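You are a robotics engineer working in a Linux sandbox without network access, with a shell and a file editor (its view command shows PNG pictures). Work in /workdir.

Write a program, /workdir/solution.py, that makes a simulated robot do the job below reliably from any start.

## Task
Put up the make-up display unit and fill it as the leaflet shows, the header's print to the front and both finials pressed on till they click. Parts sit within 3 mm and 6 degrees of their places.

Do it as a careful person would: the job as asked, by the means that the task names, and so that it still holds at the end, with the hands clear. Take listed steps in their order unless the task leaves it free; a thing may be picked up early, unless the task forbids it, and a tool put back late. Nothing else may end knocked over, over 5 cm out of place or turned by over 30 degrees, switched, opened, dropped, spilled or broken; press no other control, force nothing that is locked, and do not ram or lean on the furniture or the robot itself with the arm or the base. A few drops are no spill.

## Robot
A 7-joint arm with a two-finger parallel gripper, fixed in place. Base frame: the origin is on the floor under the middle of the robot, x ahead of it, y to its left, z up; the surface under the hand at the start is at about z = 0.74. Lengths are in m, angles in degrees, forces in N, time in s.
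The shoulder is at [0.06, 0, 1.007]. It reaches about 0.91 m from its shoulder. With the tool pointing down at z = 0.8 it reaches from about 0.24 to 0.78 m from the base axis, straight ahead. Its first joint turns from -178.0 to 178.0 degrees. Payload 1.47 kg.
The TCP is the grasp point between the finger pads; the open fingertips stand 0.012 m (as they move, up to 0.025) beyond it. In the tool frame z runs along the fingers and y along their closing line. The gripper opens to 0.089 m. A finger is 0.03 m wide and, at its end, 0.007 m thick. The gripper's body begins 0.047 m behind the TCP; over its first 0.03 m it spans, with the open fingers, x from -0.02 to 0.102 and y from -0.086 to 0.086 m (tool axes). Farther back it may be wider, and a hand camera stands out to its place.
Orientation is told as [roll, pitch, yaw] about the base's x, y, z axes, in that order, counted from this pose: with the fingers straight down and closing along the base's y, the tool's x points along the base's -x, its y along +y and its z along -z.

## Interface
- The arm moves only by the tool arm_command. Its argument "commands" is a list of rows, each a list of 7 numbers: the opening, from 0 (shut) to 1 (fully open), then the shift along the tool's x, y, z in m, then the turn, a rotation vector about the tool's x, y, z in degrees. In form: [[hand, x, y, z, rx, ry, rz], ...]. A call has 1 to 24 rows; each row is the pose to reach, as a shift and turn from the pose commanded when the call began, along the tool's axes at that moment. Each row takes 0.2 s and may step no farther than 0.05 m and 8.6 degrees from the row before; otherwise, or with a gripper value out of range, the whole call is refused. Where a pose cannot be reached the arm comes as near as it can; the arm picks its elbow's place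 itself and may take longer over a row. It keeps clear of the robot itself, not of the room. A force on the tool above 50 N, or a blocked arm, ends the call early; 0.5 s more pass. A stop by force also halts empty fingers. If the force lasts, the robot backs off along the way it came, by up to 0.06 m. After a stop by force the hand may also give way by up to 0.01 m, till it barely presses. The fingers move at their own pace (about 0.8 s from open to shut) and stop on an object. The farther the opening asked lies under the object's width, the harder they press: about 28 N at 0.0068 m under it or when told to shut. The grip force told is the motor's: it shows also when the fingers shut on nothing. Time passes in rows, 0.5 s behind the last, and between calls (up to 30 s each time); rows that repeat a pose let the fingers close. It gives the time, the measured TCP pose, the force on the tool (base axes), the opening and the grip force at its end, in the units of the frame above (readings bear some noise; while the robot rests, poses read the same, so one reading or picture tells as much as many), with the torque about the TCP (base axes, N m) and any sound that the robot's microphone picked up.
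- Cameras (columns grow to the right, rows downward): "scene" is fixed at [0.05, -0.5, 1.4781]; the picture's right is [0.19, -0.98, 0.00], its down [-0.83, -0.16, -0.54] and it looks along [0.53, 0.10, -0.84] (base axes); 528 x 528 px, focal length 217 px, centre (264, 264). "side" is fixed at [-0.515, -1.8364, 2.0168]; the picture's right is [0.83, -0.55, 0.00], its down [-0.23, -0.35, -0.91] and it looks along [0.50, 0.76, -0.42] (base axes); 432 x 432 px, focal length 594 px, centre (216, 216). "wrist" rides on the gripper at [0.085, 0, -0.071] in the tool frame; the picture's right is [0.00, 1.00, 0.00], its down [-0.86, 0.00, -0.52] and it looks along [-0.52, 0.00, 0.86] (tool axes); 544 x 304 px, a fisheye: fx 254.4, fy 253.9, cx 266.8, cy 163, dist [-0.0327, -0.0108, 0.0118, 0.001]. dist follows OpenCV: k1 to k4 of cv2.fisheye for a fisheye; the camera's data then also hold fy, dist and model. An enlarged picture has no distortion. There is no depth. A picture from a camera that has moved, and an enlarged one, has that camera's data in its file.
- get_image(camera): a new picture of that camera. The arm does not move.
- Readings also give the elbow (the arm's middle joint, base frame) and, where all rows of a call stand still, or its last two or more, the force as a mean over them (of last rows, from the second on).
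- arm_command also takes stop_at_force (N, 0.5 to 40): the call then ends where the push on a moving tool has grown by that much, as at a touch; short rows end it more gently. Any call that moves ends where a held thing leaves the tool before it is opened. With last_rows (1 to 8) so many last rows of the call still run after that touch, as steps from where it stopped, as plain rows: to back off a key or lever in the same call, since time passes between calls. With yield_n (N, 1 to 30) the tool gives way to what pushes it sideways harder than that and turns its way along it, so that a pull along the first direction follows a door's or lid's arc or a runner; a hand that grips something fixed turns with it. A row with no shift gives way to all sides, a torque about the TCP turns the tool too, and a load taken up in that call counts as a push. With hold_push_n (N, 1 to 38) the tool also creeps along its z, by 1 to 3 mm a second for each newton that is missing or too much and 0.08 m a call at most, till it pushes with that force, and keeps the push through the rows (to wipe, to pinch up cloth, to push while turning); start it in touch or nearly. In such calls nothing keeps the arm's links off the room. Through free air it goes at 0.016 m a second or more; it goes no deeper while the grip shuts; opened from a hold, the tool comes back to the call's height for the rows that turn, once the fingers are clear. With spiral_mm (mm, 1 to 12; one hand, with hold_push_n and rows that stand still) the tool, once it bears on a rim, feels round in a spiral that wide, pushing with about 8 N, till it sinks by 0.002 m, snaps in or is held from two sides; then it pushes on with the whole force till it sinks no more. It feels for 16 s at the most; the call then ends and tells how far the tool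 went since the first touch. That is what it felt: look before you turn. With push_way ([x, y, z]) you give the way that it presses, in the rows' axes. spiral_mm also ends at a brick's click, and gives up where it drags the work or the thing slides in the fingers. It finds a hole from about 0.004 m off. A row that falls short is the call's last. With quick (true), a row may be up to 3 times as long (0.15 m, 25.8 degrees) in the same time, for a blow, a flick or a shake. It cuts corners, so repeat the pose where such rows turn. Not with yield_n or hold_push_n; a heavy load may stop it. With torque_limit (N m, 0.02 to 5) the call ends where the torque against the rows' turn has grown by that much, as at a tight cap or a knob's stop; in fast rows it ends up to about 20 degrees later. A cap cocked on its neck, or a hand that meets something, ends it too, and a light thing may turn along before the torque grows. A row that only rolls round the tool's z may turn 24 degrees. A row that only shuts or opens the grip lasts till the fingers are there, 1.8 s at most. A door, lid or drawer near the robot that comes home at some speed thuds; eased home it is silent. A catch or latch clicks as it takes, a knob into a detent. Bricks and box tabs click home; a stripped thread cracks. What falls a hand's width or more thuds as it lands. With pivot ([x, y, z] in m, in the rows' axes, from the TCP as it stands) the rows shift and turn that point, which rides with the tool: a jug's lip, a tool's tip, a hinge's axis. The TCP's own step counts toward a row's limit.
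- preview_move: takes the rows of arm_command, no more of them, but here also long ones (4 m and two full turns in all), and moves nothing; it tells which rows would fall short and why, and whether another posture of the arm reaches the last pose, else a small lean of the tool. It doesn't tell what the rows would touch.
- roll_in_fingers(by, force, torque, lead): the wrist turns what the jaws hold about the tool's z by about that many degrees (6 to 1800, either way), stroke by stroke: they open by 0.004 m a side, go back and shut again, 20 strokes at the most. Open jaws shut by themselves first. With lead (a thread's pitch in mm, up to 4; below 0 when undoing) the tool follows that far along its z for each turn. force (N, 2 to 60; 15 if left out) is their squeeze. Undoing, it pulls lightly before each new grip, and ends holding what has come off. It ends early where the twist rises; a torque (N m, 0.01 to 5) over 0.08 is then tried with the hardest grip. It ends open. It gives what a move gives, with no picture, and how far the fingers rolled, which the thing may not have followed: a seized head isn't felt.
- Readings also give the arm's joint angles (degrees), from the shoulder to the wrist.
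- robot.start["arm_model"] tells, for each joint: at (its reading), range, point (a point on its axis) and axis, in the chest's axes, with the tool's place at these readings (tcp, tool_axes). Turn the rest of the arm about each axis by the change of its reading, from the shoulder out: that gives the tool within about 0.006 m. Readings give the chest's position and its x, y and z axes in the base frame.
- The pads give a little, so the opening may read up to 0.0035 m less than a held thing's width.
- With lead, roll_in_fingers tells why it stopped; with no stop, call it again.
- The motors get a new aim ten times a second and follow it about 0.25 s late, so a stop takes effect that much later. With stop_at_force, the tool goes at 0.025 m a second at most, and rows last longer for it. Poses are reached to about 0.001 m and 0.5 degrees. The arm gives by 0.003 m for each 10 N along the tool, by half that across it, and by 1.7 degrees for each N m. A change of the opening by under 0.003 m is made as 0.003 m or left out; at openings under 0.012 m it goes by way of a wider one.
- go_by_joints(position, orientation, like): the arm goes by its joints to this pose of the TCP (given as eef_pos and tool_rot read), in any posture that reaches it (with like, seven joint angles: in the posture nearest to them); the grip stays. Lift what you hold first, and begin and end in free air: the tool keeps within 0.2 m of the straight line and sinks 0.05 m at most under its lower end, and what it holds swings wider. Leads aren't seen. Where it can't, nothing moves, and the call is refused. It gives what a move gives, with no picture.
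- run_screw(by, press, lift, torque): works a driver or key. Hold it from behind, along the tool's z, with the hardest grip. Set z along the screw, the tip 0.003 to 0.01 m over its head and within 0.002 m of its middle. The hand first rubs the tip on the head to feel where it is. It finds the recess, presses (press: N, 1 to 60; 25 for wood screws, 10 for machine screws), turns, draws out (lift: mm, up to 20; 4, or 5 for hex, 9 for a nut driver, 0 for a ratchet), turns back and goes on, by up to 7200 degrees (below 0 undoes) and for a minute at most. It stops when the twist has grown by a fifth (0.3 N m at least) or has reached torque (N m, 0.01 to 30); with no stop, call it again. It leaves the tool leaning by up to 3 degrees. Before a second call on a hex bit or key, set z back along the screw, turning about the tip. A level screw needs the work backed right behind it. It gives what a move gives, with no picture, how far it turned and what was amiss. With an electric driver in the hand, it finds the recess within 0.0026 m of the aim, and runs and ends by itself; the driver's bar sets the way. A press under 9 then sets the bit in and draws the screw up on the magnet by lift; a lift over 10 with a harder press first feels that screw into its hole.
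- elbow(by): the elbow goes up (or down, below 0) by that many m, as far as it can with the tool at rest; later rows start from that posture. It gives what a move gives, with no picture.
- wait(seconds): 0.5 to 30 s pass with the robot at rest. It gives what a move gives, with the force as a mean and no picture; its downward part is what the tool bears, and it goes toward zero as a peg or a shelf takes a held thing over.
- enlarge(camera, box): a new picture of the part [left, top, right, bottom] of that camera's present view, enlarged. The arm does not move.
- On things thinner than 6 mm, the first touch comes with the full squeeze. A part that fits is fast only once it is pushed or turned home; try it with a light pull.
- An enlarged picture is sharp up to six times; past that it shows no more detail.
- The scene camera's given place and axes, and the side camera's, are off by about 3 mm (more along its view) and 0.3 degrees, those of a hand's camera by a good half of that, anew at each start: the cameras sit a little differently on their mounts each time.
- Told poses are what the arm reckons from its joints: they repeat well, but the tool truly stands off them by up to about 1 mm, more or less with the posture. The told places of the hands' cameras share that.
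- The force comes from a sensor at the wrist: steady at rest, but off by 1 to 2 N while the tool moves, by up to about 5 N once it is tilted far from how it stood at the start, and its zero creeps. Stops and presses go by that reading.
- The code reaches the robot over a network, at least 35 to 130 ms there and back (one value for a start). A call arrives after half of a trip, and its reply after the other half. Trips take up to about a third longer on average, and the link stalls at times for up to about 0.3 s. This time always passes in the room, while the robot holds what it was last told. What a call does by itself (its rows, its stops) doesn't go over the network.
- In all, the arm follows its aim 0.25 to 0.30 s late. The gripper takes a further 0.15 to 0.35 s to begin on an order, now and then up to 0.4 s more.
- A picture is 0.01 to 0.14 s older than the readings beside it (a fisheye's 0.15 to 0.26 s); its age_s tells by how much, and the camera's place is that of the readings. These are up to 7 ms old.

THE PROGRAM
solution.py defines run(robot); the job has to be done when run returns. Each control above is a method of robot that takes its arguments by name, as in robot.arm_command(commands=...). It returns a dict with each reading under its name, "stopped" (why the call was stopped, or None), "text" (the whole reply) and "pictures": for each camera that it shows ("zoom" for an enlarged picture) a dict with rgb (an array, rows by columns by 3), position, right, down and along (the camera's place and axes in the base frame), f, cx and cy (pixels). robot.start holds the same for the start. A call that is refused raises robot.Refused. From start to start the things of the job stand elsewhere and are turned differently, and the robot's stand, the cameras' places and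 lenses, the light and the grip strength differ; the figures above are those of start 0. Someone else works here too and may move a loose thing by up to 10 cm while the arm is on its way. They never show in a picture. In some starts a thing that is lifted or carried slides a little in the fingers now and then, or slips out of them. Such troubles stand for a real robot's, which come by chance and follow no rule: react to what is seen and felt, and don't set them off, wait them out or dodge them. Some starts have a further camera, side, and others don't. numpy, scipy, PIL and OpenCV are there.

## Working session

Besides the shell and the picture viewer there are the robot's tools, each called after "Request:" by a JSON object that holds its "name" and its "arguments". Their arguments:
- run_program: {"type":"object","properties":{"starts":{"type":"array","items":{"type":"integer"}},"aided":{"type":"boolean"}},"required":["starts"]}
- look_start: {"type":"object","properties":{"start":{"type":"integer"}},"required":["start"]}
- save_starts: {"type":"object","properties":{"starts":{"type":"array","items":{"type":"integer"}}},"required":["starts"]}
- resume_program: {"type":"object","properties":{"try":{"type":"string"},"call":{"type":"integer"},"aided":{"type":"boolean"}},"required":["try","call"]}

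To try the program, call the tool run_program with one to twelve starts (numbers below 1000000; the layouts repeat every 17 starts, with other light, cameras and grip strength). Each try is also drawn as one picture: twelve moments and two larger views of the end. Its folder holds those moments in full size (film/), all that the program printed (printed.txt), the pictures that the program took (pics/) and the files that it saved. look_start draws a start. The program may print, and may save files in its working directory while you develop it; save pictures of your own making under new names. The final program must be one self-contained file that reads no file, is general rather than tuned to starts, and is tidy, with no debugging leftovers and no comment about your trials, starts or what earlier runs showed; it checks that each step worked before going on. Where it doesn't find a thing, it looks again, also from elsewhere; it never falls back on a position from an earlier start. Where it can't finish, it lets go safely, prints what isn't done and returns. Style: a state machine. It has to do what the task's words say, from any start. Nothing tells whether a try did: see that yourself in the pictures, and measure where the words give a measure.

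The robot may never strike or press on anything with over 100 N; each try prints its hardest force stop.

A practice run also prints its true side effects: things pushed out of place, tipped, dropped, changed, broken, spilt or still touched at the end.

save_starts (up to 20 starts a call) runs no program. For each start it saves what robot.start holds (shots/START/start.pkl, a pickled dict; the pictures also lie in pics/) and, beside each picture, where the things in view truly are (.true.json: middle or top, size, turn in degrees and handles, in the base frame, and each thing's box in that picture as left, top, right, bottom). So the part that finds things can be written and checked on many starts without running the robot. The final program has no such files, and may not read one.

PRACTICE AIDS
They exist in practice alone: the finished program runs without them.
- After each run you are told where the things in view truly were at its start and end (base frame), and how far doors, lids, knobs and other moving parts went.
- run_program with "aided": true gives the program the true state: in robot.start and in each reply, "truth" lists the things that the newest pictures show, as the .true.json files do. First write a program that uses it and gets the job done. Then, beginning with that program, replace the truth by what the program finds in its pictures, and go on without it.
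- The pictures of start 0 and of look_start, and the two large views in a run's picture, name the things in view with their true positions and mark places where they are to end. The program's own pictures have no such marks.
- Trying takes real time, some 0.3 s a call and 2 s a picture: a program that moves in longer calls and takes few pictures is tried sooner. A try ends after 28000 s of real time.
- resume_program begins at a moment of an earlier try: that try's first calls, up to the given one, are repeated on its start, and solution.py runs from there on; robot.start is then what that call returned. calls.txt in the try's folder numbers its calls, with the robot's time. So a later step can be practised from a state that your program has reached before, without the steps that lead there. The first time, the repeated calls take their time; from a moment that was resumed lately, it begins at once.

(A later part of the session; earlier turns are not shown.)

```bash
cd /workdir && cat src/70_job.py | sed -n 1,300p
```

```text
# -------------------------------------------------------------------- the job

# Where the camera stands for the survey and what it looks at.
SURVEY = [((0.47, -0.42), (0.51, -0.42)), ((0.42, -0.20), (0.45, -0.20)), ((0.55, -0.05), (0.55, -0.05)),
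          ((0.47, 0.00), (0.30, 0.00)), ((0.43, 0.17), (0.45, 0.17)), ((0.47, 0.42), (0.51, 0.40)),
          ((0.66, 0.44), (0.66, 0.36)), ((0.78, 0.14), (0.66, 0.17)), ((0.78, -0.14), (0.62, -0.14)),
          ((0.71, -0.38), (0.61, -0.37))]
SURVEY_HEIGHT, OVER_ALL = 1.15, 1.035
CALIBRATION = [(1.02, -110), (0.93, -110), (0.93, -40), (0.93, 40), (0.93, 110), (1.02, 110)]  # height, twist
SHUT = 0.3 * MM  # what the opening reads at the most with nothing between the fingers
HOVER = 0.005  # of a part's foot over the mouth of its seat
LIGHT_TOUCH, DRAG_FORCE, TOUCH, PRESS_FORCE = 3.0, 4.0, 6.0, 42.0
HOME = 3.5 * MM  # how far over its seat's floor a part may seem to stop
HOPS = (0, 1, -1, 0.5, -0.5, 2, -2, 0, 1.5, -1.5)  # where a corner of the header tries for its groove (mm)
RAIL_HOPS = (0, 1, -1, 2, -2, 0)  # and the rail for its slot
MOST_SETBACKS, MOST_LOOKS, MOST_ALARMS, MOST_TROUBLES = 9, 3, 2, 25


class State(Enum):
    START = auto()
    SURVEY = auto()
    CHOOSE = auto()
    APPROACH = auto()
    DRAG = auto()
    GRASP = auto()
    CARRY = auto()
    ALIGN = auto()
    THREAD = auto()
    INSERT = auto()
    SET_DOWN = auto()
    RELEASE = auto()
    PRESS = auto()
    RECOVER = auto()
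    PUT_BACK = auto()
    FINISH = auto()
    DONE = auto()


class Job:
    """Each state has the method of its name, which does its work and gives the next state."""

    def __init__(self, robot):
        self.arm, self.scene = Arm(robot), Scene()
        self.move = None  # what is being done
        self.surveyed = False  # nothing was touched since the last survey
        self.lost = set()  # the things that were looked for from all sides in vain
        self.clicked = set()  # the seats whose finials are fast
        self.setbacks, self.alarms = Counter(), Counter()  # by the things' names
        self.troubles = 0
        self.faults = (Trouble, robot.Refused, ValueError, LookupError)  # the last two from a senseless picture

    def run(self):
        state = State.START
        while state is not State.DONE:
            try:
                state = getattr(self, state.name.lower())()
            except self.faults as trouble:
                print(f"{state.name.lower()}: {trouble}")
                self.troubles += 1
                if self.move:
                    self.setbacks[self.move.thing.name] += 1
                state = State.DONE if state is State.FINISH else State.RECOVER

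    # ---- states

    def start(self):
        tool = self.arm.tool
        self.arm.rows(shifted(tool, np.outer(np.arange(1, 9) / 8, Z) * max(CLEAR_HEIGHT - tool[2, 3], 0)))
        return State.SURVEY

    def survey(self):
        scene, views = self.scene, []
        for attempt in range(MOST_LOOKS):
            views = views[-2 * len(SURVEY):] + self.look_around(attempt)
            if "base" not in scene.things:
                self.calibrate(views)
            scene.recognise(views)
            missing = {thing.name for thing in scene.missing()}
            if missing <= self.lost:
                break
        self.lost, self.surveyed = missing, True
        return State.CHOOSE if "base" in scene.things else State.FINISH

    def choose(self):
        scene = self.scene
        for seat in self.unclicked():
            self.move = plan_pressing(scene, seat)
            if self.move and self.setbacks[self.move.thing.name] < MOST_SETBACKS:
                self.surveyed = False
                return State.PRESS
        self.move = None
        empty = [seat for seat in SEATS if not scene.occupant(seat)]
        if any(seat.kind == "header" for seat in empty):  # the finials would shut its grooves
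            empty = [seat for seat in empty if seat.kind != "finial"]
        placed = [scene.occupant(seat) for seat in SEATS]
        loose = [t for t in scene.besides()
                 if t.kind in PURCHASES and t not in placed and self.setbacks[t.name] < MOST_SETBACKS]
        for step in sorted({seat.step for seat in empty}):
            pairs = [(thing, seat) for seat in empty if seat.step == step and scene.carriers(seat)
                     for thing in loose if (thing.kind, thing.paint) == (seat.kind, seat.paint)]
            self.move = self.plan(pairs, loose)
            if self.move:
                self.surveyed = False
                return State.APPROACH
            if pairs and not self.surveyed:
                return State.SURVEY
        return State.FINISH if self.surveyed else State.SURVEY

    def approach(self):
        arm, move = self.arm, self.move
        if arm.drift > WOUND_UP:
            self.fly_anew(self.survey_poses(0)[2])
        self.travel(approach(move.pick, LOOK_HEIGHT), opening_for(move.hold))
        self.watch(0.4)
        for _ in range(MOST_LOOKS):
            old = self.scene.things[move.thing.name]
            thing = self.locate(old, arm.close_view(old.corners, 25), loose=True)
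            if abs(thing.tilt - old.tilt) > 4 or apart(old.pose, thing.pose)[1] > 15:
                self.setbacks[thing.name] += 1
                return State.CHOOSE
            self.move = move = move._replace(thing=thing, pick=thing.pose @ inverse(old.pose) @ move.pick)
            height = arm.tool[2, 3] - move.pick[2, 3]
            if height < 2 * LOOK_HEIGHT and apart(arm.tool, approach(move.pick, height))[0] < 4 * MM:
                break
            self.check_room(move.pick)
            arm.come_down_to(approach(move.pick, LOOK_HEIGHT), step=0.03, rest=2)
        return State.GRASP if move.hold.width else State.DRAG

    def drag(self):
        """Draws a thing that can't be taken where it lies into the open."""
        arm, (thing, _, pick, place, *_) = self.arm, self.move
        self.setbacks[thing.name] += 1
        arm.open_to(0)
        arm.go(approach(pick, arm.tool[2, 3] - pick[2, 3]), approach(pick, 2 * HOME), step=0.02)
        if not arm.feel([approach(pick, -3 * HOME)], LIGHT_TOUCH, 0.0015):
            raise Trouble(f"the fingertips didn't meet the {thing.name}")
        arm.wipe(place_of(place) - place_of(pick), DRAG_FORCE)
        arm.go(shifted(arm.tool, (pick[2, 3] + 0.02 - arm.tool[2, 3]) * Z), step=0.012)
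        return State.SURVEY

    def grasp(self):
        arm, (thing, hold, pick, *_) = self.arm, self.move
        top = thing.corners[:, 2].max() - pick[2, 3] + fingertip(arm.opening)
        above = approach(pick, min(top + 0.012, arm.tool[2, 3] - pick[2, 3]))
        arm.go(approach(pick, arm.tool[2, 3] - pick[2, 3]), above, step=0.02)
        if arm.feel([above, pick], TOUCH, 0.005):
            raise Trouble(f"the hand met something on its way down to the {thing.name}")
        off = inverse(pick) @ arm.tool
        arm.open_to(0)
        if not self.has(hold):
            arm.open_to(opening_for(hold))
            raise Trouble(f"the fingers didn't close on the {thing.name}")
        arm.grip = hold.grip @ pose(place_of(off) * [1, 0, 1]) @ turn(turn_of(off) * Y)
        del self.scene.things[thing.name]
        return State.CARRY

    def carry(self):
        arm, seat = self.arm, self.move.seat
        arm.go(shifted(arm.tool, 0.025 * Z), step=0.008)
        self.check_hold()
        self.travel(shifted(self.goal(), ((seat.depth if seat else 0) + HOVER) * Z))
        self.watch(0.2)
        return State.ALIGN if seat else State.SET_DOWN

    def align(self):
        arm, seat = self.arm, self.move.seat
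        for look in range(2 * MOST_LOOKS):
            if not self.look_at_seat() and look == 1:
                arm.go(shifted(arm.tool, LOOK_HEIGHT * Z), step=0.012, rest=2)
                self.look_at_seat()
            hover = shifted(self.goal(), (seat.depth + HOVER) * Z)
            distance, angle = apart(self.held.pose, arm.within_reach(hover) @ inverse(arm.grip))
            if distance < 1.5 * MM and angle < 0.7:
                return State.THREAD if seat.kind == "header" else State.INSERT
            self.check_room(self.goal())
            arm.go(shifted(hover, max(arm.tool[2, 3] - hover[2, 3], HOVER) * Z), step=0.012)
            if arm.feel([hover], TOUCH, 0.005, rest=2):
                arm.go(shifted(arm.tool, 0.02 * Z), step=0.012, rest=2)
        raise Trouble(f"the {self.move.thing.name} didn't come to rest over its seat")

    def thread(self):
        """Leads the header's corners into the grooves one after the other.

        The posts rock in their sockets and would follow a corner that rubs on
        them, so a corner that doesn't go in is lifted before it tries again.
        """
        arm, half = self.arm, self.move.thing.shape.halves[0, 0]
        mouth = shifted(self.seat_pose(), self.move.seat.depth * Z)
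        side = np.sign(mouth[:3, 0] @ (SHOULDER - posture(arm.tool).wrist))

        def tool_at(outward, first, second):
            """From how far the first corner is pushed outward, and each corner's (across, up), in mm."""
            corner, other = np.array([side * half, 0, 0]), np.array([-side * half, 0, 0])
            shift, reach = np.array([side * outward, *first]) * MM, np.array([side * outward, *second]) * MM
            tilt = swing(other - corner, other + reach - corner - shift)
            return mouth @ shifted(turned_about(np.eye(4), corner, tilt), shift) @ arm.grip

        def lower(high, low):
            for hop in HOPS:
                arm.go(high(hop), step=0.004)
                if not arm.feel([low(hop)], LIGHT_TOUCH, 0.0012):
                    return hop
                arm.go(high(hop), step=0.004)
            raise Trouble("the header doesn't find the grooves")

        found = lower(lambda hop: tool_at(-2.5, (hop, 4), (0, 17)), lambda hop: tool_at(-2.5, (hop, -8), (0, 5)))
        lower(lambda hop: tool_at(1.5, (found, -8), (hop, 5)), lambda hop: tool_at(1.5, (found, -8), (hop, -8)))
        return State.INSERT

    def insert(self):
        """Lowers the part into its seat. The rail would tip over an end that bears, so it first tries lengthwise."""
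        arm, seat, goal = self.arm, self.move.seat, self.goal()
        height, clicks = arm.tool[2, 3] - goal[2, 3], arm.clicks
        for count, hop in enumerate(RAIL_HOPS if seat.kind == "rail" else (0,)):
            aim = shifted(goal, hop * MM * self.seat_pose()[:3, 0])
            if count:
                arm.go(shifted(aim, height * Z), step=0.004)
            arm.feel([shifted(aim, (height - MM) * Z), shifted(aim, -HOME * Z)], TOUCH, 0.002)
            if arm.tool[2, 3] - goal[2, 3] < HOME:
                break
        else:
            arm.worm_down(12)
        if arm.clicks > clicks:
            self.clicked.add(seat.name)
        if arm.tool[2, 3] - goal[2, 3] < HOME:
            return State.RELEASE
        self.setbacks[self.move.thing.name] += 1
        arm.go(shifted(arm.tool, (goal[2, 3] + seat.depth + 2 * HOVER - arm.tool[2, 3]) * Z), step=0.008, rest=2)
        if self.setbacks[self.move.thing.name] % 3 == 0:
            raise Trouble(f"the {self.move.thing.name} doesn't go into its seat")
        return State.ALIGN

    def set_down(self):
        arm = self.arm
        self.look_at_held(arm.close_view(self.held.corners))
        goal = self.goal()
        self.check_room(goal)
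        arm.go(shifted(goal, (arm.tool[2, 3] - goal[2, 3]) * Z), step=0.02)
        touched = (arm.feel([shifted(goal, 8 * MM * Z)], TOUCH, 0.005)
                   or arm.feel([shifted(goal, -4 * MM * Z)], LIGHT_TOUCH, 0.0015))
        if not touched or arm.tool[2, 3] - goal[2, 3] > 4 * MM:
            raise Trouble(f"the {self.move.thing.name} didn't meet the ground where it should")
        return State.RELEASE

    def release(self):
        arm, move = self.arm, self.move
        self.check_hold()
        self.scene.put(self.held)
        arm.grip = None
        arm.open_to(opening_for(move.hold))
        thing = self.scene.things[move.thing.name]
        rise = thing.corners[:, 2].max() - arm.tool[2, 3] + fingertip(arm.opening) + 0.015
        arm.go(shifted(arm.tool, max(rise, 0.03) * Z), step=0.012, rest=2)
        self.locate(thing, arm.close_view(thing.corners, 25), [self.seat_pose()] if move.seat else [], loose=True)
        if not (move.seat and self.scene.occupant(move.seat)):
            self.setbacks[thing.name] += 1
        return State.CHOOSE

    def press(self):
        """Presses a finial on with the tips of the shut fingers."""
        arm, (thing, hold, _, tool, seat, _) = self.arm, self.move
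        self.travel(shifted(tool, 0.02 * Z), 0.035)
        for post in self.scene.carriers(seat):
            self.locate(post, arm.close_view(post.corners))
        tool = self.seat_pose() @ hold.grip
        arm.open_to(0)
        arm.go(shifted(tool, 0.02 * Z), shifted(tool, 2 * HOME * Z), step=0.008)
        if arm.press(PRESS_FORCE):
            self.clicked.add(seat.name)
        else:
            self.setbacks[thing.name] += 2
        arm.go(shifted(tool, 0.03 * Z), step=0.008)
        return State.CHOOSE

    def recover(self):
        if self.arm.grip is not None:
            self.arm.open_to(0)
            if self.arm.width > SHUT:
                return State.PUT_BACK
        self.arm.grip = self.move = None
        return State.SURVEY if self.troubles < MOST_TROUBLES else State.FINISH

    def put_back(self):
        """Returns the held thing to where it was taken; if that fails, it is lowered where it is."""
        arm, move = self.arm, self.move
        try:
            self.travel(shifted(move.pick, 0.03 * Z))
            self.look_at_held(arm.close_view(self.held.corners))
            back = move.pick @ inverse(move.hold.grip) @ arm.grip
            arm.come_down_to(shifted(back, 0.03 * Z), step=0.02)
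        except self.faults as trouble:
            print(f"put_back: {trouble}")
        if arm.width > SHUT:
            arm.feel([shifted(arm.tool, (TABLE_Z - self.held.corners[:, 2].min() - HOME) * Z)], LIGHT_TOUCH, 0.002)
            self.scene.put(self.held)
        arm.grip = None
        arm.open_to(max(arm.width, move.hold.width) + SLACK_OPENING)
        return State.RECOVER
```

```bash
cd /workdir && cat src/60_arm.py; cat build.sh; cat dev/rec.py dev/trace.py
```

```text
# ------------------------------------------------------------- moving the arm

ROW_STEP, ROW_TURN, MOST_ROWS = 0.046, 8.0, 24
CLEAR_HEIGHT = 1.1
PRESS_STEP = 3 * MM
ELBOW_DRIFT, WOUND_UP = 20, 70  # of the third joint: from where the elbow is raised, and where that won't do


class Trouble(Exception):
    """Something isn't as it should be; the text says what."""


class Arm:
    def __init__(self, robot):
        self.robot, self.reply, self.mount = robot, robot.start, CAMERA_MOUNT
        self.opening = FULL_OPENING
        self.grip = None  # the tool's pose in the axes of the thing that it holds
        self.clicks = 0  # heard so far
        self._lens = None

    @property
    def tool(self):
        axes = Rotation.from_euler("xyz", self.reply["tool_rot"], degrees=True).as_matrix()
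        return pose(self.reply["eef_pos"], axes) @ FINGERS_DOWN

    @property
    def width(self):
        return self.reply["gripper_width"]

    @property
    def drift(self):
        """Straight moves let the elbow wander, till the joints reach their ends."""
        return abs(self.reply["joint angles"][2])

    def rows(self, poses, **options):
        """One call through these poses; tells whether it got to the last one unhindered."""
        steps = inverse(self.tool) @ np.asarray(poses)
        rows = np.c_[np.full(len(steps), self.opening / FULL_OPENING), place_of(steps), turn_of(steps)]
        self.reply = self.robot.arm_command(commands=rows.tolist(), **options)
        self.clicks += any(sound in str(self.reply.get("heard")) for sound in ("snap", "click"))
        distance, angle = apart(self.tool, poses[-1])
        return not self.reply["stopped"] and distance < 0.006 and angle < 2.5

    def follow(self, path, step=ROW_STEP, rest=0, **options):
        """Goes along a path of poses that lie close together."""
        while True:
            picked, last = [], self.tool
            while len(picked) < MOST_ROWS - rest and len(path):
                distance, angle = apart(last, path[:60])
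                count = max(1, np.logical_and.accumulate((distance <= step) & (angle <= ROW_TURN)).sum())
                last, path = path[count - 1], path[count:]
                picked.append(last)
            if not self.rows(picked + [last] * rest * (not len(path)), **options):
                return False
            if not len(path):
                return True

    def within_reach(self, poses):
        return drawn_in(poses, np.zeros(3) if self.grip is None else place_of(inverse(self.grip)))

    def _path(self, stops, step):
        stops = [self.tool, *stops]
        return self.within_reach(np.concatenate([line(a, b, step, 2) for a, b in zip(stops, stops[1:])]))

    def go(self, *stops, rest=0, step=ROW_STEP):
        """Goes straight from stop to stop in free air."""
        there = self.follow(self._path(stops, step / 4), step, rest)
        if not (there or self.reply["stopped"]) and apart(self.tool, stops[-1])[0] < 0.02:
            there = self.follow(self._path(stops[-1:], step / 4), step, rest)
        if not there:
            raise Trouble(f"the arm didn't get where it should ({self.reply['stopped'] or 'it fell short'})")

    def come_down_to(self, goal, **options):
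        """Goes level till it is over the goal, and then straight down."""
        self.go(shifted(goal, (self.tool[2, 3] - goal[2, 3]) * Z), goal, **options)

    def feel(self, stops, force, step, rest=0):
        """Creeps from stop to stop till it is there or touches; tells whether it touched."""
        self.follow(self._path(stops, 0.99 * step), step, rest, stop_at_force=force)
        return bool(self.reply["stopped"])

    def worm_down(self, force):
        """Pushes down, feeling round for the hole if it bears on a rim."""
        tool = self.tool
        self.rows([tool] * 4, hold_push_n=force, spiral_mm=3, push_way=(-tool[2, :3]).tolist())

    def wipe(self, way, force):
        """Goes sideways while it keeps pushing down."""
        tool = self.tool
        self.rows(shifted(tool, np.outer(np.linspace(0, 1, MOST_ROWS), way * [1, 1, 0])), hold_push_n=force,
                  push_way=(-tool[2, :3]).tolist())

    def press(self, most):
        """Pushes down harder step by step till it clicks, and lets up again; tells whether it clicked.

        The arm gives under the load, also sideways, so each step aims at the first place anew.
        """
        start, clicks, zero = self.tool, self.clicks, self.reply["wrist_force"][2]
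        wound = np.eye(4)  # how far the commanded pose has got ahead of the tool
        for _ in range(MOST_ROWS):
            goal = shifted(start, (self.tool[2, 3] - start[2, 3] - PRESS_STEP) * Z)
            wound = wound @ inverse(self.tool) @ goal
            self.rows([goal] * 2)
            if (self.clicks > clicks or self.reply["stopped"] or self.reply["wrist_force"][2] - zero > most
                    or start[2, 3] - self.tool[2, 3] > 0.016):
                break
        if not self.reply["stopped"]:
            self.rows(line(self.tool, self.tool @ inverse(wound), 0.01, 2))
        return self.clicks > clicks

    def open_to(self, opening):
        self.opening = opening
        self.rows([self.tool])

    def withdraw(self):
        """Goes up and then in toward the shoulder, each as far as the arm can."""
        self.follow(line(self.tool, shifted(self.tool, max(CLEAR_HEIGHT - self.tool[2, 3], 0) * Z), 0.01, 2))
        inner = 0.45 * heading(bearing(place_of(self.tool))) + CLEAR_HEIGHT * Z
        self.follow(line(self.tool, shifted(self.tool, inner - place_of(self.tool)), 0.01, 2))

    def jump(self, goal):
        """Goes by the joints into the posture that the plans count on, if it may. Needs free air."""
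        angles = Rotation.from_matrix((goal @ FINGERS_DOWN)[:3, :3]).as_euler("xyz", degrees=True)
        try:
            self.reply = self.robot.go_by_joints(position=place_of(goal).tolist(), orientation=angles.tolist(),
                                                 like=posture(goal).angles.tolist())
        except self.robot.Refused:
            return False
        return not self.reply["stopped"]

    def keep_elbow_up(self):
        if self.drift > ELBOW_DRIFT:
            self.reply = self.robot.elbow(by=0.2)

    def wide_view(self):
        self._lens = self.robot.get_image(camera="wrist")["pictures"]["wrist"]
        return View(self._lens, self.width, self.mount)

    def close_view(self, points=None, margin=15):
        """An enlarged picture that takes in the points, or else the whole middle of the view."""
        wide = View(self._lens, self.width, self.mount)
        wide.camera = self.tool @ self.mount
        size = np.array(wide.rgb.shape[1::-1])
        half, centre = size.min() // 2 - 2, wide.centre
        if points is not None:
            pixels = np.clip(wide.project(points), 0, size)
            half = min(half, max(48, np.ptp(pixels, axis=0).max() / 2 + margin))
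            centre = (pixels.min(0) + pixels.max(0)) / 2
        centre = np.clip(centre, half, size - half)
        box = [int(v) for v in (*(centre.round() - int(half)), *(centre.round() + int(half)))]
        return View(self.robot.enlarge(camera="wrist", box=box)["pictures"]["zoom"], self.width, self.mount)
#!/bin/sh
# usage: build.sh [extra dev files]
cd /workdir; cat src/*.py > solution.py; for f in "$@"; do printf '\n\n' >> solution.py; cat "$f" >> solution.py; done; python3 -m py_compile solution.py
import time as _time, pickle as _pickle, traceback as _tb
_log=open('log.txt','w')
def note(*a): print(*a,file=_log,flush=True)
np.set_printoptions(precision=4,suppress=True,linewidth=220)
class _Rec:
    def __init__(s,r): s._r=r; s.start=r.start; s.Refused=r.Refused; s.n=0; s.truth={}
    def __getattr__(s,name):
        def call(**kw):
            s.n+=1
            try: r=getattr(s._r,name)(**kw)
            except s.Refused as e: note(f'#{s.n} {name} REFUSED {e}'); raise
            if name in('get_image','enlarge'): note(f'#{s.n} {name} {kw.get("box","")}')
            else:
                o={k:v for k,v in kw.items() if k not in('commands','like')}
                if 'commands' in kw: o['n']=len(kw['commands']); o['last']=np.round(kw['commands'][-1],4).tolist()
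                extra=[l for l in r['text'].split('\n') if not l.startswith(('t:','eef_pos','tool_rot','wrist_force','moment','gripper_','joint angles','elbow','chest'))]
                if 'heard' in r['text']: note('   SOUND',[l for l in r['text'].split('\n') if 'heard' in l])
                note(f'#{s.n} {name} {o} -> t{r["t"]} p{r["eef_pos"]} r{r["tool_rot"]} F{r["wrist_force"]} w{r["gripper_width"]} q{[round(x) for x in r["joint angles"]]} stop={r["stopped"]} | {" ".join(extra)}')
            return r
        return call
_run=run
def run(robot):
    try: _run(_Rec(robot))
    except Exception: note(_tb.format_exc()); print('EXC',_tb.format_exc()[-300:])
import os as _os
_os.makedirs('dbg',exist_ok=True)
def _desc(P): return f'{(place_of(P)*1000).round(1)} tilt {angle_between(P[:3,2],Z):.1f} yaw {bearing(P[:3,0]):.1f}'
def _overlay(view,things,others=()):
    im=view.rgb.copy()
    for t in things:
        idx=visible_outline(view,t,[o for o in list(things)+list(others) if o.name!=t.name])
        if not len(idx): continue
        m=match_edges(view,t,idx,0.001)
        for p,s,o,px in zip(view.project(m.points),m.strength,m.offsets,m.pixel):
            cv2.circle(im,tuple(int(round(x*16)) for x in p),16,(0,255,0) if s>0.3 and abs(o)<max(0.0005,px) else (255,0,0),-1,cv2.LINE_AA,4)
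    return im
def _save(job,tag,im): cv2.imwrite(f'dbg/{job.arm.robot.n:04d}_{tag.replace(" ","_")}.jpg',im[...,::-1],[cv2.IMWRITE_JPEG_QUALITY,88])
def _pack(sc): return ({n:(t.kind,t.pose,t.paint,t.shape is HOLDER_MAT) for n,t in sc.things.items()},sc.table,sc.heap)
def _snap(job):
    m=job.move
    return dict(scene=_pack(job.scene),grey=job.scene.grey,mount=job.arm.mount,grip=job.arm.grip,opening=job.arm.opening,tool=job.arm.tool,width=job.arm.width,
        move=m and dict(thing=(m.thing.name,m.thing.kind,m.thing.pose,m.thing.paint),hold=tuple(m.hold),pick=m.pick,place=m.place,seat=m.seat and m.seat.name))
def _wrap_state(name):
    f=getattr(Job,name)
    def g(self):
        note(f'== {name} after #{self.arm.robot.n} '+(self.move.thing.name if self.move else ''))
        _pickle.dump(_snap(self),open(f'dbg/{self.arm.robot.n:04d}_{name}.pkl','wb')); t0=_time.process_time()
        try: r=f(self)
        except Trouble as e: note('!! TROUBLE',e); raise
        if name=='choose' and self.move:
            m=self.move; note(f'   plan {m.thing.name} -> {m.seat and m.seat.name} mark {m.mark:.1f} lean {m.hold.lean} w {m.hold.width} grip {(place_of(m.hold.grip)*1000).round(0)} q7 {posture(m.pick).angles[6]:.0f}/{posture(m.place).angles[6]:.0f} cpu {_time.process_time()-t0:.1f}')
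        if name=='survey':
            d=inverse(CAMERA_MOUNT)@self.arm.mount; note('   mount',(place_of(d)*1000).round(2),turn_of(d).round(2),'cpu %.0f'%(_time.process_time()-t0),'missing',[t.name for t in self.scene.missing()])
            for t in self.scene.besides(): note('    ',t.name,_desc(t.pose))
        return r
    setattr(Job,name,g)
for _s in State:
    if _s is not State.DONE: _wrap_state(_s.name.lower())
_locate=Job.locate
def locate(self,thing,view,*a,**k):
    held=[] if self.arm.grip is None else [self.held]; new=thing
    try: new=_locate(self,thing,view,*a,**k); return new
    finally:
        o=self.scene.besides(thing.name)+held; r=fit(new,[view],o,0.001,(.01,)*6)
        note(f'   locate {thing.name} {_desc(new.pose)} moved {((new.middle-thing.middle)*1000).round(1)} share {r.share:.2f}/{r.weakest:.2f}/{r.amount:.0f}')
        _save(self,thing.name,_overlay(view,[new]+held,o))
Job.locate=locate
_lah=Job.look_at_held
def look_at_held(self,view):
    g=self.arm.grip; ok=_lah(self,view); t=self.move.thing.at(view.tool@inverse(self.arm.grip)); r=fit(t,[view],[],0.001,(.01,)*6)
    d=inverse(self.arm.grip)@g; note(f'   held foot shift {((place_of(inverse(self.arm.grip))-place_of(inverse(g)))*1000).round(2)} turn {turn_of(d).round(2)} share {r.share:.2f}/{r.weakest:.2f}/{r.amount:.0f} ok={ok}')
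    if not self.move.seat or not ok: _save(self,'held',_overlay(view,[t]))
    return ok
Job.look_at_held=look_at_held
_vinit=View.__init__
def _vi(self,picture,opening,mount): _vinit(self,picture,opening,mount); self.picture=picture
View.__init__=_vi
_recog=Scene.recognise; _nrec=[0]
def recognise(self,views):
    _nrec[0]+=1; _pickle.dump(dict(pics=[v.picture for v in views],mount=inverse(views[0].tool)@views[0].told,scene=_pack(self)),open(f'dbg/survey{_nrec[0]}.pk','wb')); _recog(self,views)
Scene.recognise=recognise
_ps=paint_seen
_watch=Job.watch
def watch(self,radius):
    global paint_seen
    out=[]
    def ps(t,c,o):
        r=_ps(t,c,o)
        if r[1]>0.15 and r[0]<0.3:
            f=fit(t,[c[0].view],o,0.002,(1,)*6); out.append(f'{t.name} {r[0]:.2f}/{r[1]:.2f} e{f.share:.2f}/{f.amount:.0f}')
        return r
    paint_seen=ps
    try: _watch(self,radius)
    finally:
        paint_seen=_ps
        if out: note('   watch low:','; '.join(out))
Job.watch=watch
```

```bash
cd /workdir && cat dev/pics.py; cat dev/mkresume.py; awk 'NR>=335 && NR<=424' runs/036_start5001/calls.txt | awk '{printf "%s:%s:%s ", $1,$2,substr($4,1,4)}'; echo; ls runs/036_start5001/pics | grep png | wc -l;  ls runs/036_start5001/pics | grep png | sed -n 130,200p | tr '\n' ' '
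```

```text
import sys,glob,cv2,numpy as np
ims=[]
S=int(sys.argv[1])
for a in sys.argv[2:]:
    run,pat=a.split(':'); 
    for f in sorted(glob.glob(f'/workdir/runs/{run}/dbg/{pat}*.jpg'))[:1]:
        im=cv2.resize(cv2.imread(f),(S,S),interpolation=cv2.INTER_AREA); cv2.putText(im,f.split('/')[-3][4:]+' '+f.split('/')[-1][:-4],(3,12),0,0.45,(0,255,255)); ims.append(im)
c=min(len(ims),max(1,1250//S)); ims+=[0*ims[0]]*(-len(ims)%c)
cv2.imwrite('/workdir/v/a.png',np.vstack([np.hstack(ims[i:i+c]) for i in range(0,len(ims),c)]))
import sys,base64,glob
run,n=sys.argv[1],int(sys.argv[2]); f=sorted(glob.glob(f'/workdir/runs/{run}/dbg/{n:04d}_{sys.argv[3]}.pkl'))[0]
open('/workdir/dev/_resume.py','w').write(f"""import base64 as _b64
_S=_pickle.loads(_b64.b64decode({base64.b64encode(open(f,'rb').read())!r}))
_init=Job.__init__
def _ji(self,robot):
    _init(self,robot); sc=self.scene; th,sc.table,sc.heap=_S['scene']; sc.grey=_S['grey']; robot.n={n}
    for n,(k,P,paint,h) in th.items(): sc.put(Thing(n,HOLDER_MAT if h else SHAPES[k],P,paint))
    self.arm.mount,self.arm.grip,self.arm.opening=_S['mount'],_S['grip'],_S['opening']; m=_S['move']
    if 'eef_pos' not in robot.start: self.arm.reply=robot.wait(seconds=0.5)
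    if m: self.move=Move(Thing(m['thing'][0],SHAPES[m['thing'][1]],*m['thing'][2:]),Hold(*m['hold']),m['pick'],m['place'],next((s for s in SEATS if s.name==m['seat']),None),0)
    self.arm.wide_view()
Job.__init__=_ji
Job.start=lambda self: State.{sys.argv[3].upper()}
""")
335:508.4:arm_ 336:510.4:arm_ 337:510.4:enla 338:511.8:arm_ 339:515.4:arm_ 340:515.5:get_ 341:515.6:enla 342:516.4:arm_ 343:518.8:arm_ 344:520.1:arm_ 345:521.5:arm_ 346:522.5:arm_ 347:525.3:arm_ 348:525.4:get_ 349:525.5:enla 350:526.4:arm_ 351:528.3:arm_ 352:528.4:enla 353:533.5:arm_ 354:534.7:arm_ 355:536.5:arm_ 356:536.5:enla 357:538.0:arm_ 358:541.4:arm_ 359:541.4:get_ 360:541.5:enla 361:542.4:arm_ 362:544.9:arm_ 363:546.5:arm_ 364:547.9:arm_ 365:549.1:arm_ 366:550.0:elbo 367:552.6:arm_ 368:552.6:get_ 369:552.7:enla 370:553.5:arm_ 371:556.1:arm_ 372:556.2:enla 373:557.4:arm_ 374:560.2:arm_ 375:561.2:arm_ 376:563.6:arm_ 377:569.0:arm_ 378:573.4:arm_ 379:590.5:arm_ 380:593.9:arm_ 381:595.1:arm_ 382:595.2:enla 383:596.0:arm_ 384:597.2:arm_ 385:597.2:enla 386:598.4:arm_ 387:601.0:arm_ 388:601.8:arm_ 389:604.2:arm_ 390:609.5:arm_ 391:614.1:arm_ 392:631.2:arm_ 393:634.6:arm_ 394:635.8:arm_ 395:635.9:enla 396:636.7:arm_ 397:638.1:arm_ 398:638.1:enla 399:639.0:arm_ 400:640.1:arm_ 401:640.2:enla 402:641.4:arm_ 403:644.2:arm_ 404:645.2:arm_ 405:647.7:arm_ 406:653.1:arm_ 407:657.6:arm_ 408:674.8:arm_ 409:678.4:arm_ 410:679.5:arm_ 411:680.3:arm_ 412:681.5:arm_ 413:682.4:elbo 414:685.2:arm_ 415:685.3:enla 416:686.3:arm_ 417:687.1:arm_ 418:688.4:arm_ 419:689.6:arm_ 420:690.7:arm_ 421:691.5:elbo 422:694.8:arm_ 423:694.8:get_ 424:694.9:enla 
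267
409_zoom.png 412_zoom.png 423_zoom.png 426_zoom.png 437_zoom.png 440_zoom.png 443_zoom.png 458_zoom.png 466_wrist.png 467_zoom.png 469_wrist.png 470_zoom.png 472_wrist.png 473_zoom.png 475_wrist.png 476_zoom.png 478_wrist.png 479_zoom.png 481_wrist.png 482_zoom.png 484_wrist.png 485_zoom.png 487_wrist.png 488_zoom.png 491_wrist.png 492_zoom.png 494_wrist.png 495_zoom.png 497_wrist.png 498_zoom.png 500_wrist.png 501_zoom.png 503_wrist.png 504_zoom.png 506_wrist.png 507_zoom.png 509_wrist.png 510_zoom.png 513_wrist.png 514_zoom.png 516_wrist.png 517_zoom.png 519_wrist.png 520_zoom.png 522_wrist.png 523_zoom.png 525_wrist.png 526_zoom.png 528_wrist.png 529_zoom.png 531_wrist.png 532_zoom.png 534_wrist.png 535_zoom.png 537_wrist.png 538_zoom.png 540_wrist.png 541_zoom.png 543_wrist.png 544_zoom.png 546_wrist.png 547_zoom.png 549_wrist.png 550_zoom.png 553_wrist.png 554_zoom.png 556_wrist.png 557_zoom.png 559_wrist.png 560_zoom.png 562_zoom.png 
```

```bash
cd /workdir && sed -n 300,523p src/70_job.py
```

```text
        return State.RECOVER

    def finish(self):
        undone = [seat.name for seat in SEATS if "base" not in self.scene.things or not self.scene.occupant(seat)]
        undone += [f"{seat.name} (no click)" for seat in self.unclicked()] if "base" in self.scene.things else []
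        print("Not in place: " + ", ".join(undone) if undone else "The display unit is up and filled.")
        self.fly(self.survey_poses(0)[2])
        return State.DONE

    # ---- planning

    def plan(self, pairs, loose):
        """The next move for these things and seats: one that gets a thing on, else one that makes room for that."""
        for makeshift in (False, True):
            for scene in self.scene.doubted(dict(pairs)):
                if move := self.plan_onward(scene, pairs, makeshift):
                    return move
            hindrances = [other for pair in pairs for other in self.hindrances(scene, pair, loose, makeshift)]
            moves = (plan_aside(s, other, makeshift) for other in hindrances for s in self.scene.doubted([other]))
            if move := next(filter(None, moves), None):
                return move
        stuck = (thing for thing in [*dict(pairs), *hindrances] if not plan_aside(scene, thing, True))
        return next(filter(None, (plan_dragging(self.scene, thing) for thing in stuck if thing.kind != "header")), None)

    def plan_onward(self, scene, pairs, makeshift):
        """The best move into a seat, else a step on the way to one."""
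        moves = []
        for thing, seat in pairs:
            moves += filter(None, [plan_seating(scene, thing, seat)])
            if moves and moves[-1].mark > ROOMY:
                break
        things = {thing: seat for thing, seat in pairs if thing.kind != "header"}
        if all(move.mark < FAIR - 2 * self.setbacks[move.thing.name] for move in moves):
            standing = filter(None, (plan_standing(scene, thing, makeshift) for thing in things))
            moves += [move for move in standing
                      if move.thing.tilt > 10 or plan_seating(scene, after(move), things[move.thing])]
        if not moves:
            moves += filter(None, (plan_laying(scene, thing, makeshift, seat)
                                   for thing, seat in things.items() if thing.tilt > 10))
        return max(moves, key=lambda move: move.mark + 3 * (move.seat is not None), default=None)

    def hindrances(self, scene, pair, loose, makeshift):
        """The loose things that keep a thing from getting on toward its seat."""
        thing, seat = pair
        ends = np.array([thing.middle, place_of(scene.seat_pose(seat))])
        gaps = {other: np.linalg.norm(ends - other.middle, axis=1).min() - other.shape.radius - thing.shape.radius
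                for other in loose if other is not thing and other.kind != "header"}
        near = sorted((other for other in gaps if gaps[other] < 0.07), key=gaps.get)
        if not (near and self.plan_onward(scene.without(*near), [pair], makeshift)):
            return []
        return [other for other in near if self.plan_onward(scene.without(other), [pair], makeshift)] or near

    def unclicked(self):
        return [seat for seat in SEATS
                if seat.kind == "finial" and self.scene.occupant(seat) and seat.name not in self.clicked]

    def seat_pose(self):
        move = self.move
        frame = self.scene.seat_pose(move.seat)
        if frame is None:
            raise Trouble(f"what carries the {move.seat.name} isn't in place")
        return turned_like(move.thing.shape, frame, after(move).pose)

    def goal(self):
        """The tool's pose when the held thing is where it is going. A slight tilt is left as it is."""
        move = self.move
        frame = self.seat_pose() if move.seat else after(move).pose
        tilt = swing(frame[:3, 2], self.held.pose[:3, 2])
        if np.linalg.norm(tilt) < 0.6 and apart(frame, self.held.pose)[0] < 0.12:
            frame = pose(place_of(frame), (turn(tilt) @ frame)[:3, :3])
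        return frame @ self.arm.grip

    def check_room(self, tool):
        relief = Relief(self.scene.with_heap_lower(HEAP_DOUBTS[-1]), self.move.thing.name)
        if relief.lack(tool[None], hand_around(self.move.hold), [(0, 0)]).max() > 0:
            raise Trouble(f"there is no room for the hand at the {self.move.thing.name}")

    # ---- moving

    @property
    def held(self):
        return self.move.thing.at(self.arm.tool @ inverse(self.arm.grip))

    def has(self, hold):
        return max(hold.width - 4.5 * MM, SHUT) < self.arm.width < hold.width + 3 * MM

    def check_hold(self):
        if not self.has(self.move.hold):
            raise Trouble(f"the {self.move.thing.name} slipped out of the fingers")

    def travel(self, goal, opening=None):
        """Takes the hand, and what it holds, over everything to a pose straight above the goal."""
        arm = self.arm
        points = hand_points(round(arm.width, 3), round(arm.width if opening is None else opening, 3))
        if arm.grip is not None:
            points = np.vstack([points, apply(inverse(arm.grip), surface(self.move.thing.shape))])
        path = Relief(self.scene).route(arm.tool, goal, points[::2], laden=arm.grip is not None)
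        if path is None:
            raise Trouble("the arm has no free way there")
        if apart(arm.tool, path[0])[0] > 0.005:
            arm.go(path[0], step=0.03)
        arm.keep_elbow_up()
        arm.opening = arm.opening if opening is None else opening
        arm.go(*path[1:], rest=2)

    def fly(self, goal):
        """Takes the empty hand to a pose high over the table."""
        arm = self.arm
        if arm.tool[2, 3] > OVER_ALL and arm.width > 0.08 and arm.jump(goal):
            return
        try:
            self.travel(goal, FULL_OPENING)
        except Trouble:
            if not self.fly_anew(goal):
                raise

    def fly_anew(self, goal):
        """The same from any posture, which is put right on the way; tells whether it could."""
        self.arm.withdraw()
        self.arm.open_to(FULL_OPENING)
        return self.arm.tool[2, 3] > OVER_ALL and self.arm.jump(goal)

    # ---- looking

    @staticmethod
    def survey_poses(attempt):
        """Later attempts look from a little to the side."""
        aside = 0.05 * (0, 1, -1)[attempt]
        poses = [looking([x - abs(aside) * (x > 0.6), y + aside, SURVEY_HEIGHT], [*target, TABLE_Z + 0.02],
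                         0.3 * bearing(np.array([x, y]))) for (x, y), target in SURVEY]
        return [p for p in poses if reachable(p)]

    def look_around(self, attempt):
        poses, views = self.survey_poses(attempt), []
        first = int(apart(self.arm.tool, np.array(poses))[0].argmin())
        for tool in poses[first:] + poses[:first]:
            self.fly(tool)
            views += [self.arm.wide_view(), self.arm.close_view()]
        return views

    def calibrate(self, views):
        """Finds the base and, from pictures of it, the camera's true place on the hand."""
        arm, base = self.arm, self.scene.find_base(views)
        if base:
            close = []
            for height, twist in CALIBRATION:
                place = np.r_[base.middle[:2], height]
                self.travel(shifted(leaning(np.zeros(3), bearing(place - SHOULDER) + 180 + twist), place))
                close.append(arm.close_view(base.corners))
            base, arm.mount = calibrate(base, close, arm.mount)
            self.scene.put(base)
            for view in views:
                view.mount_at(arm.mount)

    def watch(self, radius):
        """Checks that the things in sight around the hand still are where they were."""
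        view = self.arm.wide_view()
        colours = [Colours(view, self.scene.grey)]
        for thing in self.scene.besides():
            if (thing.kind in ("leaflet", "header") or self.alarms[thing.name] >= MOST_ALARMS
                    or np.linalg.norm(thing.middle - place_of(view.tool)) > radius):
                continue
            others = self.hiding(thing)
            share, seen = paint_seen(thing, colours, others)
            if seen > 0.15 and share < 0.12:
                result = fit(thing, [view], others, 0.002, (1, 1, 1, 1, 1, 1))
                if result.amount > 15 and result.share < GOOD_FIT:
                    self.alarms[thing.name] += 1
                    raise Trouble(f"the {thing.name} isn't where it was")

    def hiding(self, thing):
        """All that may stand between the camera and a thing."""
        held = [] if self.arm.grip is None else [self.held]
        return [other for other in self.scene.besides() + held if other.name != thing.name]

    def locate(self, thing, view, alternatives=(), loose=False):
        """Brings a thing's pose up to date from a close picture, unless that shows too little of it."""
        others = self.hiding(thing)

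        def fits(frames):
            starts = [(levelled(f), SETTLED) if thing.at(f).tilt < 1.5 else (f, (3, 3, 1, 2, 2, 3)) for f in frames]
            return [fit(thing.at(frame), [view], others, reach, slack)
                    for (frame, slack), reach in product(starts, (0.002, 0.005))]

        results = fits([thing.pose, *alternatives])
        if results[0].amount < IN_SIGHT:
            return thing
        result = first_or_better(results)
        if loose and (result.weakest < CLEAR_FIT or thing.kind == "rail"):
            result = first_or_better([result] + fits(slid_poses(thing)))
        if loose and thing.kind != "header" and not convincing(result, CLEAR_FIT):
            result = reconsider(result, [Colours(view, self.scene.grey)], others, self.scene)
            result = result._replace(thing=self.scene.settled(result.thing, [view]))
        if not convincing(result, SURE_FIT if loose else GOOD_FIT):
            raise Trouble(f"the {thing.name} isn't where it was")
        thing = result.thing
        self.scene.put(by_its_pin(thing, [view], others) if thing.kind == "post" and thing.tilt > 10 else thing)
        return self.scene.things[thing.name]

    def look_at_held(self, view):
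        """Brings the grip up to date; tells whether the picture allowed that."""
        self.check_hold()
        thing = self.move.thing.at(view.tool @ inverse(self.arm.grip))
        result = fit_held(thing, view, self.hiding(thing))
        if result:
            self.arm.grip = inverse(result.thing.pose) @ view.tool
        return result is not None

    def look_at_seat(self):
        """Sees the held part and what carries its seat in the same picture.

        The header hides the posts.
        """
        seat, held = self.move.seat, self.held
        mouth = held.at(shifted(self.goal() @ inverse(self.arm.grip), seat.depth * Z))
        view = self.arm.close_view(np.vstack([held.corners, mouth.corners]), 20)
        seen = self.look_at_held(view)
        for carrier in self.scene.carriers(seat) if seat.kind != "header" else ():
            self.locate(carrier, view)
        return seen


def run(robot):
    Job(robot).run()
```

```bash
cd /workdir && cat > solution.py <<'EOF'
import numpy as np, cv2
def run(robot):
    s=robot.start
    print(s['text'][:900])
    for cam in ('wrist','scene','side'):
        try:
            r=robot.get_image(camera=cam)
        except Exception as e:
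            print(cam,e); continue
        p=r['pictures'][cam]; cv2.imwrite(f'my_{cam}.png',p['rgb'][...,::-1])
        for t in r.get('truth',[]) or []:
            if 'post' in str(t) or 'header' in str(t): print(t)
        if cam!='wrist':
            d=np.array([0.738,-0.03,0.84])-np.array(p['position'])
            u=p['cx']+p['f']*d@np.array(p['right'])/(d@np.array(p['along'])); v=p['cy']+p['f']*d@np.array(p['down'])/(d@np.array(p['along']))
            z=robot.enlarge(camera=cam,box=[int(u-44),int(v-44),int(u+44),int(v+44)])['pictures']['zoom']
            cv2.imwrite(f'my_{cam}_z.png',z['rgb'][...,::-1])
EOF
```

```text
(no output)
```

Request:
{"name": "resume_program", "arguments": {"try": "036_start5001", "call": 378, "aided": true}}

```text
start 5001: the program ran to its end; ended at 574 s after 5 calls; force stops 0; side effects: tester header is still touched; picture: runs/037_start5001/film.png
truly, at the start (base frame, m): tester unit base middle [0.669, -0.029, 0.763], turned -90.0 degrees; lipstick rail middle [0.527, 0.272, 0.764], turned -145.0 degrees; beige tester lipstick middle [0.609, 0.402, 0.785], turned 71.0 degrees; pink tester lipstick middle [0.657, 0.328, 0.785], turned -141.0 degrees; orange tester lipstick middle [0.659, 0.17, 0.785], turned 6.0 degrees; red tester lipstick middle [0.458, 0.417, 0.749], turned -99.0 degrees; purple tester lipstick middle [0.686, 0.28, 0.785], turned 82.0 degrees; brown tester lipstick middle [0.696, 0.396, 0.785], turned 62.0 degrees; pink shadow pot middle [0.643, -0.295, 0.76], turned 9.0 degrees; gold shadow pot middle [0.519, -0.202, 0.76], turned 120.0 degrees; teal shadow pot middle [0.508, -0.392, 0.758], turned -90.0 degrees; purple shadow pot middle [0.567, -0.276, 0.76], turned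 -90.0 degrees; light foundation bottle middle [0.619, -0.353, 0.792], turned -35.0 degrees; dark foundation bottle middle [0.589, -0.223, 0.792], turned 116.0 degrees; grooved post middle [0.657, -0.21, 0.818], turned -90.0 degrees; grooved post middle [0.657, -0.41, 0.818], turned -90.0 degrees
truly, at the end (base frame, m): tester unit base middle [0.669, -0.029, 0.763], turned -90.0 degrees; lipstick rail middle [0.665, -0.029, 0.769], turned 90.0 degrees; beige tester lipstick middle [0.665, 0.041, 0.798], turned 0.0 degrees; pink tester lipstick middle [0.666, 0.012, 0.798], turned -90.0 degrees; orange tester lipstick middle [0.666, -0.016, 0.798], turned -180.0 degrees; red tester lipstick middle [0.665, -0.044, 0.798], turned -90.0 degrees; purple tester lipstick middle [0.666, -0.071, 0.798], turned 90.0 degrees; brown tester lipstick middle [0.666, -0.1, 0.798], turned 90.0 degrees; pink shadow pot middle [0.605, 0.061, 0.766], turned 121.0 degrees; gold shadow pot middle [0.605, 0.0, 0.766], turned 146.0 degrees; teal shadow pot middle [0.606, -0.06, 0.766], turned -91.0 degrees; purple shadow pot middle [0.607, -0.12, 0.766], turned -61.0 degrees; light foundation bottle middle [0.664, 0.081, 0.797], turned 70.0 degrees; dark foundation bottle middle [0.666, -0.14, 0.797], turned -141.0 degrees; grooved post middle [0.737, 0.076, 0.823], turned -90.0 degrees; grooved post middle [0.738, -0.134, 0.824], turned -90.0 degrees
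t: 573.4
eef_pos: [0.738, -0.002, 0.9027]
tool_rot: [-0.2, 15.2, 90.6]
wrist_force: [-0.4, -0.6, 0.0]
moment: [0.01, -0.04, 0.01]
gripper_width: 0.004
gripper_force: 26.2
joint angles: [16.8, 49.8, -22.4, 58.4, 1.8, 74.3, 90.8]
elbow: [0.3101, 0.0552, 1.159]
joints allow a turn about the tool's z of: [90.0, -280.0]
chest position: [-0.0002, 0.0001, 1.0069]
chest axes: [[1.0, 0.0, 0.0], [0.0, 1.0, 0.0], [0.0, 0.0, 1.0]]
stopped in row 19: the force on the tool changed by as much as was asked; the commanded pose now lies on the row's line, as far along as the tool got
{'name': 'grooved post', 'centre': [0.737, 0.076, 0.823], 'size': [0.022, 0.018, 0.141], 'yaw': -90.0, 'tilt': 0, 'foot_top_z': [0.753, 0.894]}
{'name': 'grooved post', 'centre': [0.738, -0.134, 0.824], 'size': [0.022, 0.018, 0.141], 'yaw': -90.0, 'tilt': 0, 'foot_top_z': [0.753, 0.894]}
{'name': 'grooved post', 'centre': [0.737, 0.076, 0.823], 'size': [0.022, 0.018, 0.141], 'yaw': -90.0, 'tilt': 0, 'foot_top_z': [0.753, 0.894]}
{'name': 'grooved post', 'centre': [0.738, -0.134, 0.824], 'size': [0.022, 0.018, 0.141], 'yaw': -90.0, 'tilt': 0, 'foot_top_z': [0.753, 0.894]}
{'name': 'grooved post', 'centre': [0.737, 0.076, 0.823], 'size': [0.022, 0.018, 0.141], 'yaw': -90.0, 'tilt': 0, 'foot_top_z': [0.753, 0.894]}
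{'name': 'grooved post', 'centre': [0.738, -0.134, 0.824], 'size': [0.022, 0.018, 0.141], 'yaw': -90.0, 'tilt': 0, 'foot_top_z': [0.753, 0.894]}
```

```bash
cd /workdir && cp dev/final_a.py solution.py && ls -t runs | head -2 && ls runs/$(ls -t runs | head -1); sed -n '/^def post_shape/,/^def finial_shape/p' src/25_parts.py; sed -n '/^def base_shape/,/^def rail_shape/p' src/25_parts.py; grep -n "POST_TOP" src/*.py | head
```

```text
037_start5001
036_start5001
calls.txt
film
film.png
my_scene.png
my_scene_z.png
my_side.png
my_side_z.png
my_wrist.png
pics
printed.txt
solution.py
def post_shape():
    s = Shape("post", 3, 2)
    s.solid((22, 18), (0, POST_TOP), "brass")
    s.frame([0, 0, 0], (22, 18), OUT, (0, -1), 0.5, 0.5)
    for sx in (-1, 1):
        for sy in (-1, 1):
            s.line([sx * 11, sy * 9, POST_TOP / 2], Z, 66, sx * X, sy * Y, 0.5)
            s.line([sx * 11, sy * 2.7, 87], Z, 46, sx * X, -sy * Y, 0.3, 0.5)
            s.line([sx * 11, sy * 5.9, POST_TOP], Y, 2.4, sx * X, Z, 0.4, 2)
            s.line([sx * 8, sy * 2.7, POST_TOP], X, 2.4, -sy * Y, Z, 0.3, 2)
        s.line([0, sx * 9, POST_TOP], X, 10, sx * Y, Z, 0.4, 2)
        s.line([sx * 5, 0, POST_TOP], Y, 2.4, sx * X, Z, 0.3)
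    s.cylinder(6, (POST_TOP, PIN_TOP), None, bevel=1.2, foot=0)
    return s.done()


def pin_shape():
    """The pin on a post's top, in the post's axes."""
    s = Shape("pin", 1.5, 0)
    s.cylinder(6, (POST_TOP, PIN_TOP), "brass", bevel=1.2, foot=0)
    return s.done()


def header_shape():
    """The print is on the face that looks along -y."""
    s = Shape("header", 4, 1)
    s.box((197.6, 4), (0, 100), "card", bevel=0.3)
    return s.done()


def finial_shape():
def base_shape():
    s = Shape("base", 6, 1)
    s.box((266, 50), (0, BAR_TOP), "black", at=(0, 70), bevel=0.7, corner=3)
    s.box((266, 140), (0, TRAY_TOP), "white", at=(0, -25), corner=5)
    for wells, radius in ((POT_WELLS, 19.3), (BOTTLE_WELLS, 15.3)):
        for well in wells:
            s.ring([*well, TRAY_TOP], radius, IN, UP)
    s.frame([*RAIL_SLOT, TRAY_TOP], (176.6, 36.6), IN, UP)
    for socket in SOCKETS:
        s.frame([*socket, BAR_TOP], (23.4, 19.4), IN, UP)
    return s.done()


def rail_shape():
src/25_parts.py:7:TRAY_TOP, BAR_TOP, RAIL_TOP, POST_TOP, PIN_TOP, MAT_TOP = 24, 46, 32, 135, 141, 8
src/25_parts.py:66:    s.solid((22, 18), (0, POST_TOP), "brass")
src/25_parts.py:70:            s.line([sx * 11, sy * 9, POST_TOP / 2], Z, 66, sx * X, sy * Y, 0.5)
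src/25_parts.py:72:            s.line([sx * 11, sy * 5.9, POST_TOP], Y, 2.4, sx * X, Z, 0.4, 2)
src/25_parts.py:73:            s.line([sx * 8, sy * 2.7, POST_TOP], X, 2.4, -sy * Y, Z, 0.3, 2)
src/25_parts.py:74:        s.line([0, sx * 9, POST_TOP], X, 10, sx * Y, Z, 0.4, 2)
src/25_parts.py:75:        s.line([sx * 5, 0, POST_TOP], Y, 2.4, sx * X, Z, 0.3)
src/25_parts.py:76:    s.cylinder(6, (POST_TOP, PIN_TOP), None, bevel=1.2, foot=0)
src/25_parts.py:83:    s.cylinder(6, (POST_TOP, PIN_TOP), "brass", bevel=1.2, foot=0)
src/25_parts.py:140:         + seats(7, "header", [None], "posts", [(0, 0)], POST_TOP, 102)
```

```bash
cd /workdir && python3 -c "
import cv2,numpy as np
r='runs/037_start5001/'
a=[cv2.resize(cv2.imread(r+f),(600,600)) for f in ('my_scene_z.png','my_side_z.png')]
w=cv2.resize(cv2.imread(r+'my_wrist.png'),(1200,670))
cv2.imwrite('v/a.png',np.vstack([np.hstack(a),w]))"; grep -n -B3 -A14 "== thread" runs/030_start105/log.txt | grep -v -e get_image -e enlarge | sed "s/'last': \[[^]]*\]//; s/arm_command //; s/joints allow a turn about the tool's z of: \[[^]]*\]//" | cut -c1-200
```

```text
637-#375 {'stop_at_force': 6.0, 'n': 10, } -> t552.9 p[0.7351, -0.0024, 0.9885] r[-1.2, 14.6, 89.9] F[-0.2, -0.5, -0.2] w0.004 q[15, 49, -23, 46, 2, 86, 89] stop=None | mean force: [0.02, -0.6, -0.48]
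639-   held foot shift [ 0.05 -0.   -0.27] turn [-0.    0.04 -0.  ] share 0.94/0.94/48 ok=True
640:== thread after #376 header
641-#377 {'n': 2, } -> t554.0 p[0.7356, -0.0075, 0.9953] r[-1.2, 10.7, 90.4] F[0.0, -0.3, -0.5] w0.004 q[12, 49, -21, 44, 5, 88, 87] stop=None | 
642-#378 {'stop_at_force': 3.0, 'n': 11, } -> t556.9 p[0.7356, -0.006, 0.9831] r[-1.0, 11.1, 90.0] F[0.0, -0.6, -0.3] w0.004 q[13, 48, -22, 46, 5, 86, 88] stop=None | 
643-#379 {'n': 2, } -> t557.9 p[0.7361, -0.0105, 0.9826] r[-0.5, 10.8, 90.0] F[-0.3, -0.3, -0.2] w0.004 q[12, 49, -21, 45, 5, 87, 88] stop=None | 
644-#380 {'stop_at_force': 3.0, 'n': 9, } -> t560.4 p[0.7361, -0.0045, 0.9754] r[-0.3, 14.8, 90.1] F[-0.1, -0.3, -0.5] w0.004 q[15, 50, -23, 46, 2, 86, 89] stop=None | 
645-== insert after #380 header
646-#381 {'stop_at_force': 6.0, 'n': 24, } -> t565.8 p[0.7363, -0.0022, 0.9305] r[-0.2, 14.8, 90.1] F[0.0, -0.5, -0.7] w0.004 q[16, 49, -23, 55, 2, 78, 90] stop=None | 
647-#382 {'stop_at_force': 6.0, 'n': 24, } -> t571.2 p[0.7366, -0.0028, 0.8842] r[-0.2, 14.8, 90.1] F[-0.3, -0.8, -0.3] w0.004 q[17, 50, -22, 61, 2, 71, 91] stop=None | 
648-#383 {'stop_at_force': 6.0, 'n': 3, } -> t572.5 p[0.7363, -0.0023, 0.8819] r[-0.3, 14.8, 90.1] F[-1.1, -0.8, 5.0] w0.004 q[17, 50, -22, 62, 2, 71, 91] stop=None | 
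649-== release after #383 header
650-#384 {'n': 1, } -> t574.1 p[0.7362, -0.0023, 0.8818] r[-0.2, 14.8, 90.1] F[0.1, -0.6, -0.3] w0.0148 q[17, 50, -22, 62, 2, 71, 91] stop=None | mean force: [-0.02, -0.64, -0.02] 
651-#385 {'n': 6, } -> t576.0 p[0.7359, -0.0021, 0.9227] r[-0.3, 14.8, 90.1] F[0.2, -0.4, 0.1] w0.0148 q[17, 49, -23, 57, 2, 77, 91] stop=None | mean force: [0.09, -0.39, 0.11] 
653-   locate header [736.9 -27.7 786.1] tilt 0.0 yaw -89.7 moved [ 0.2  0.  -0.6] share 0.95/0.95/99
654-== choose after #386 header
```

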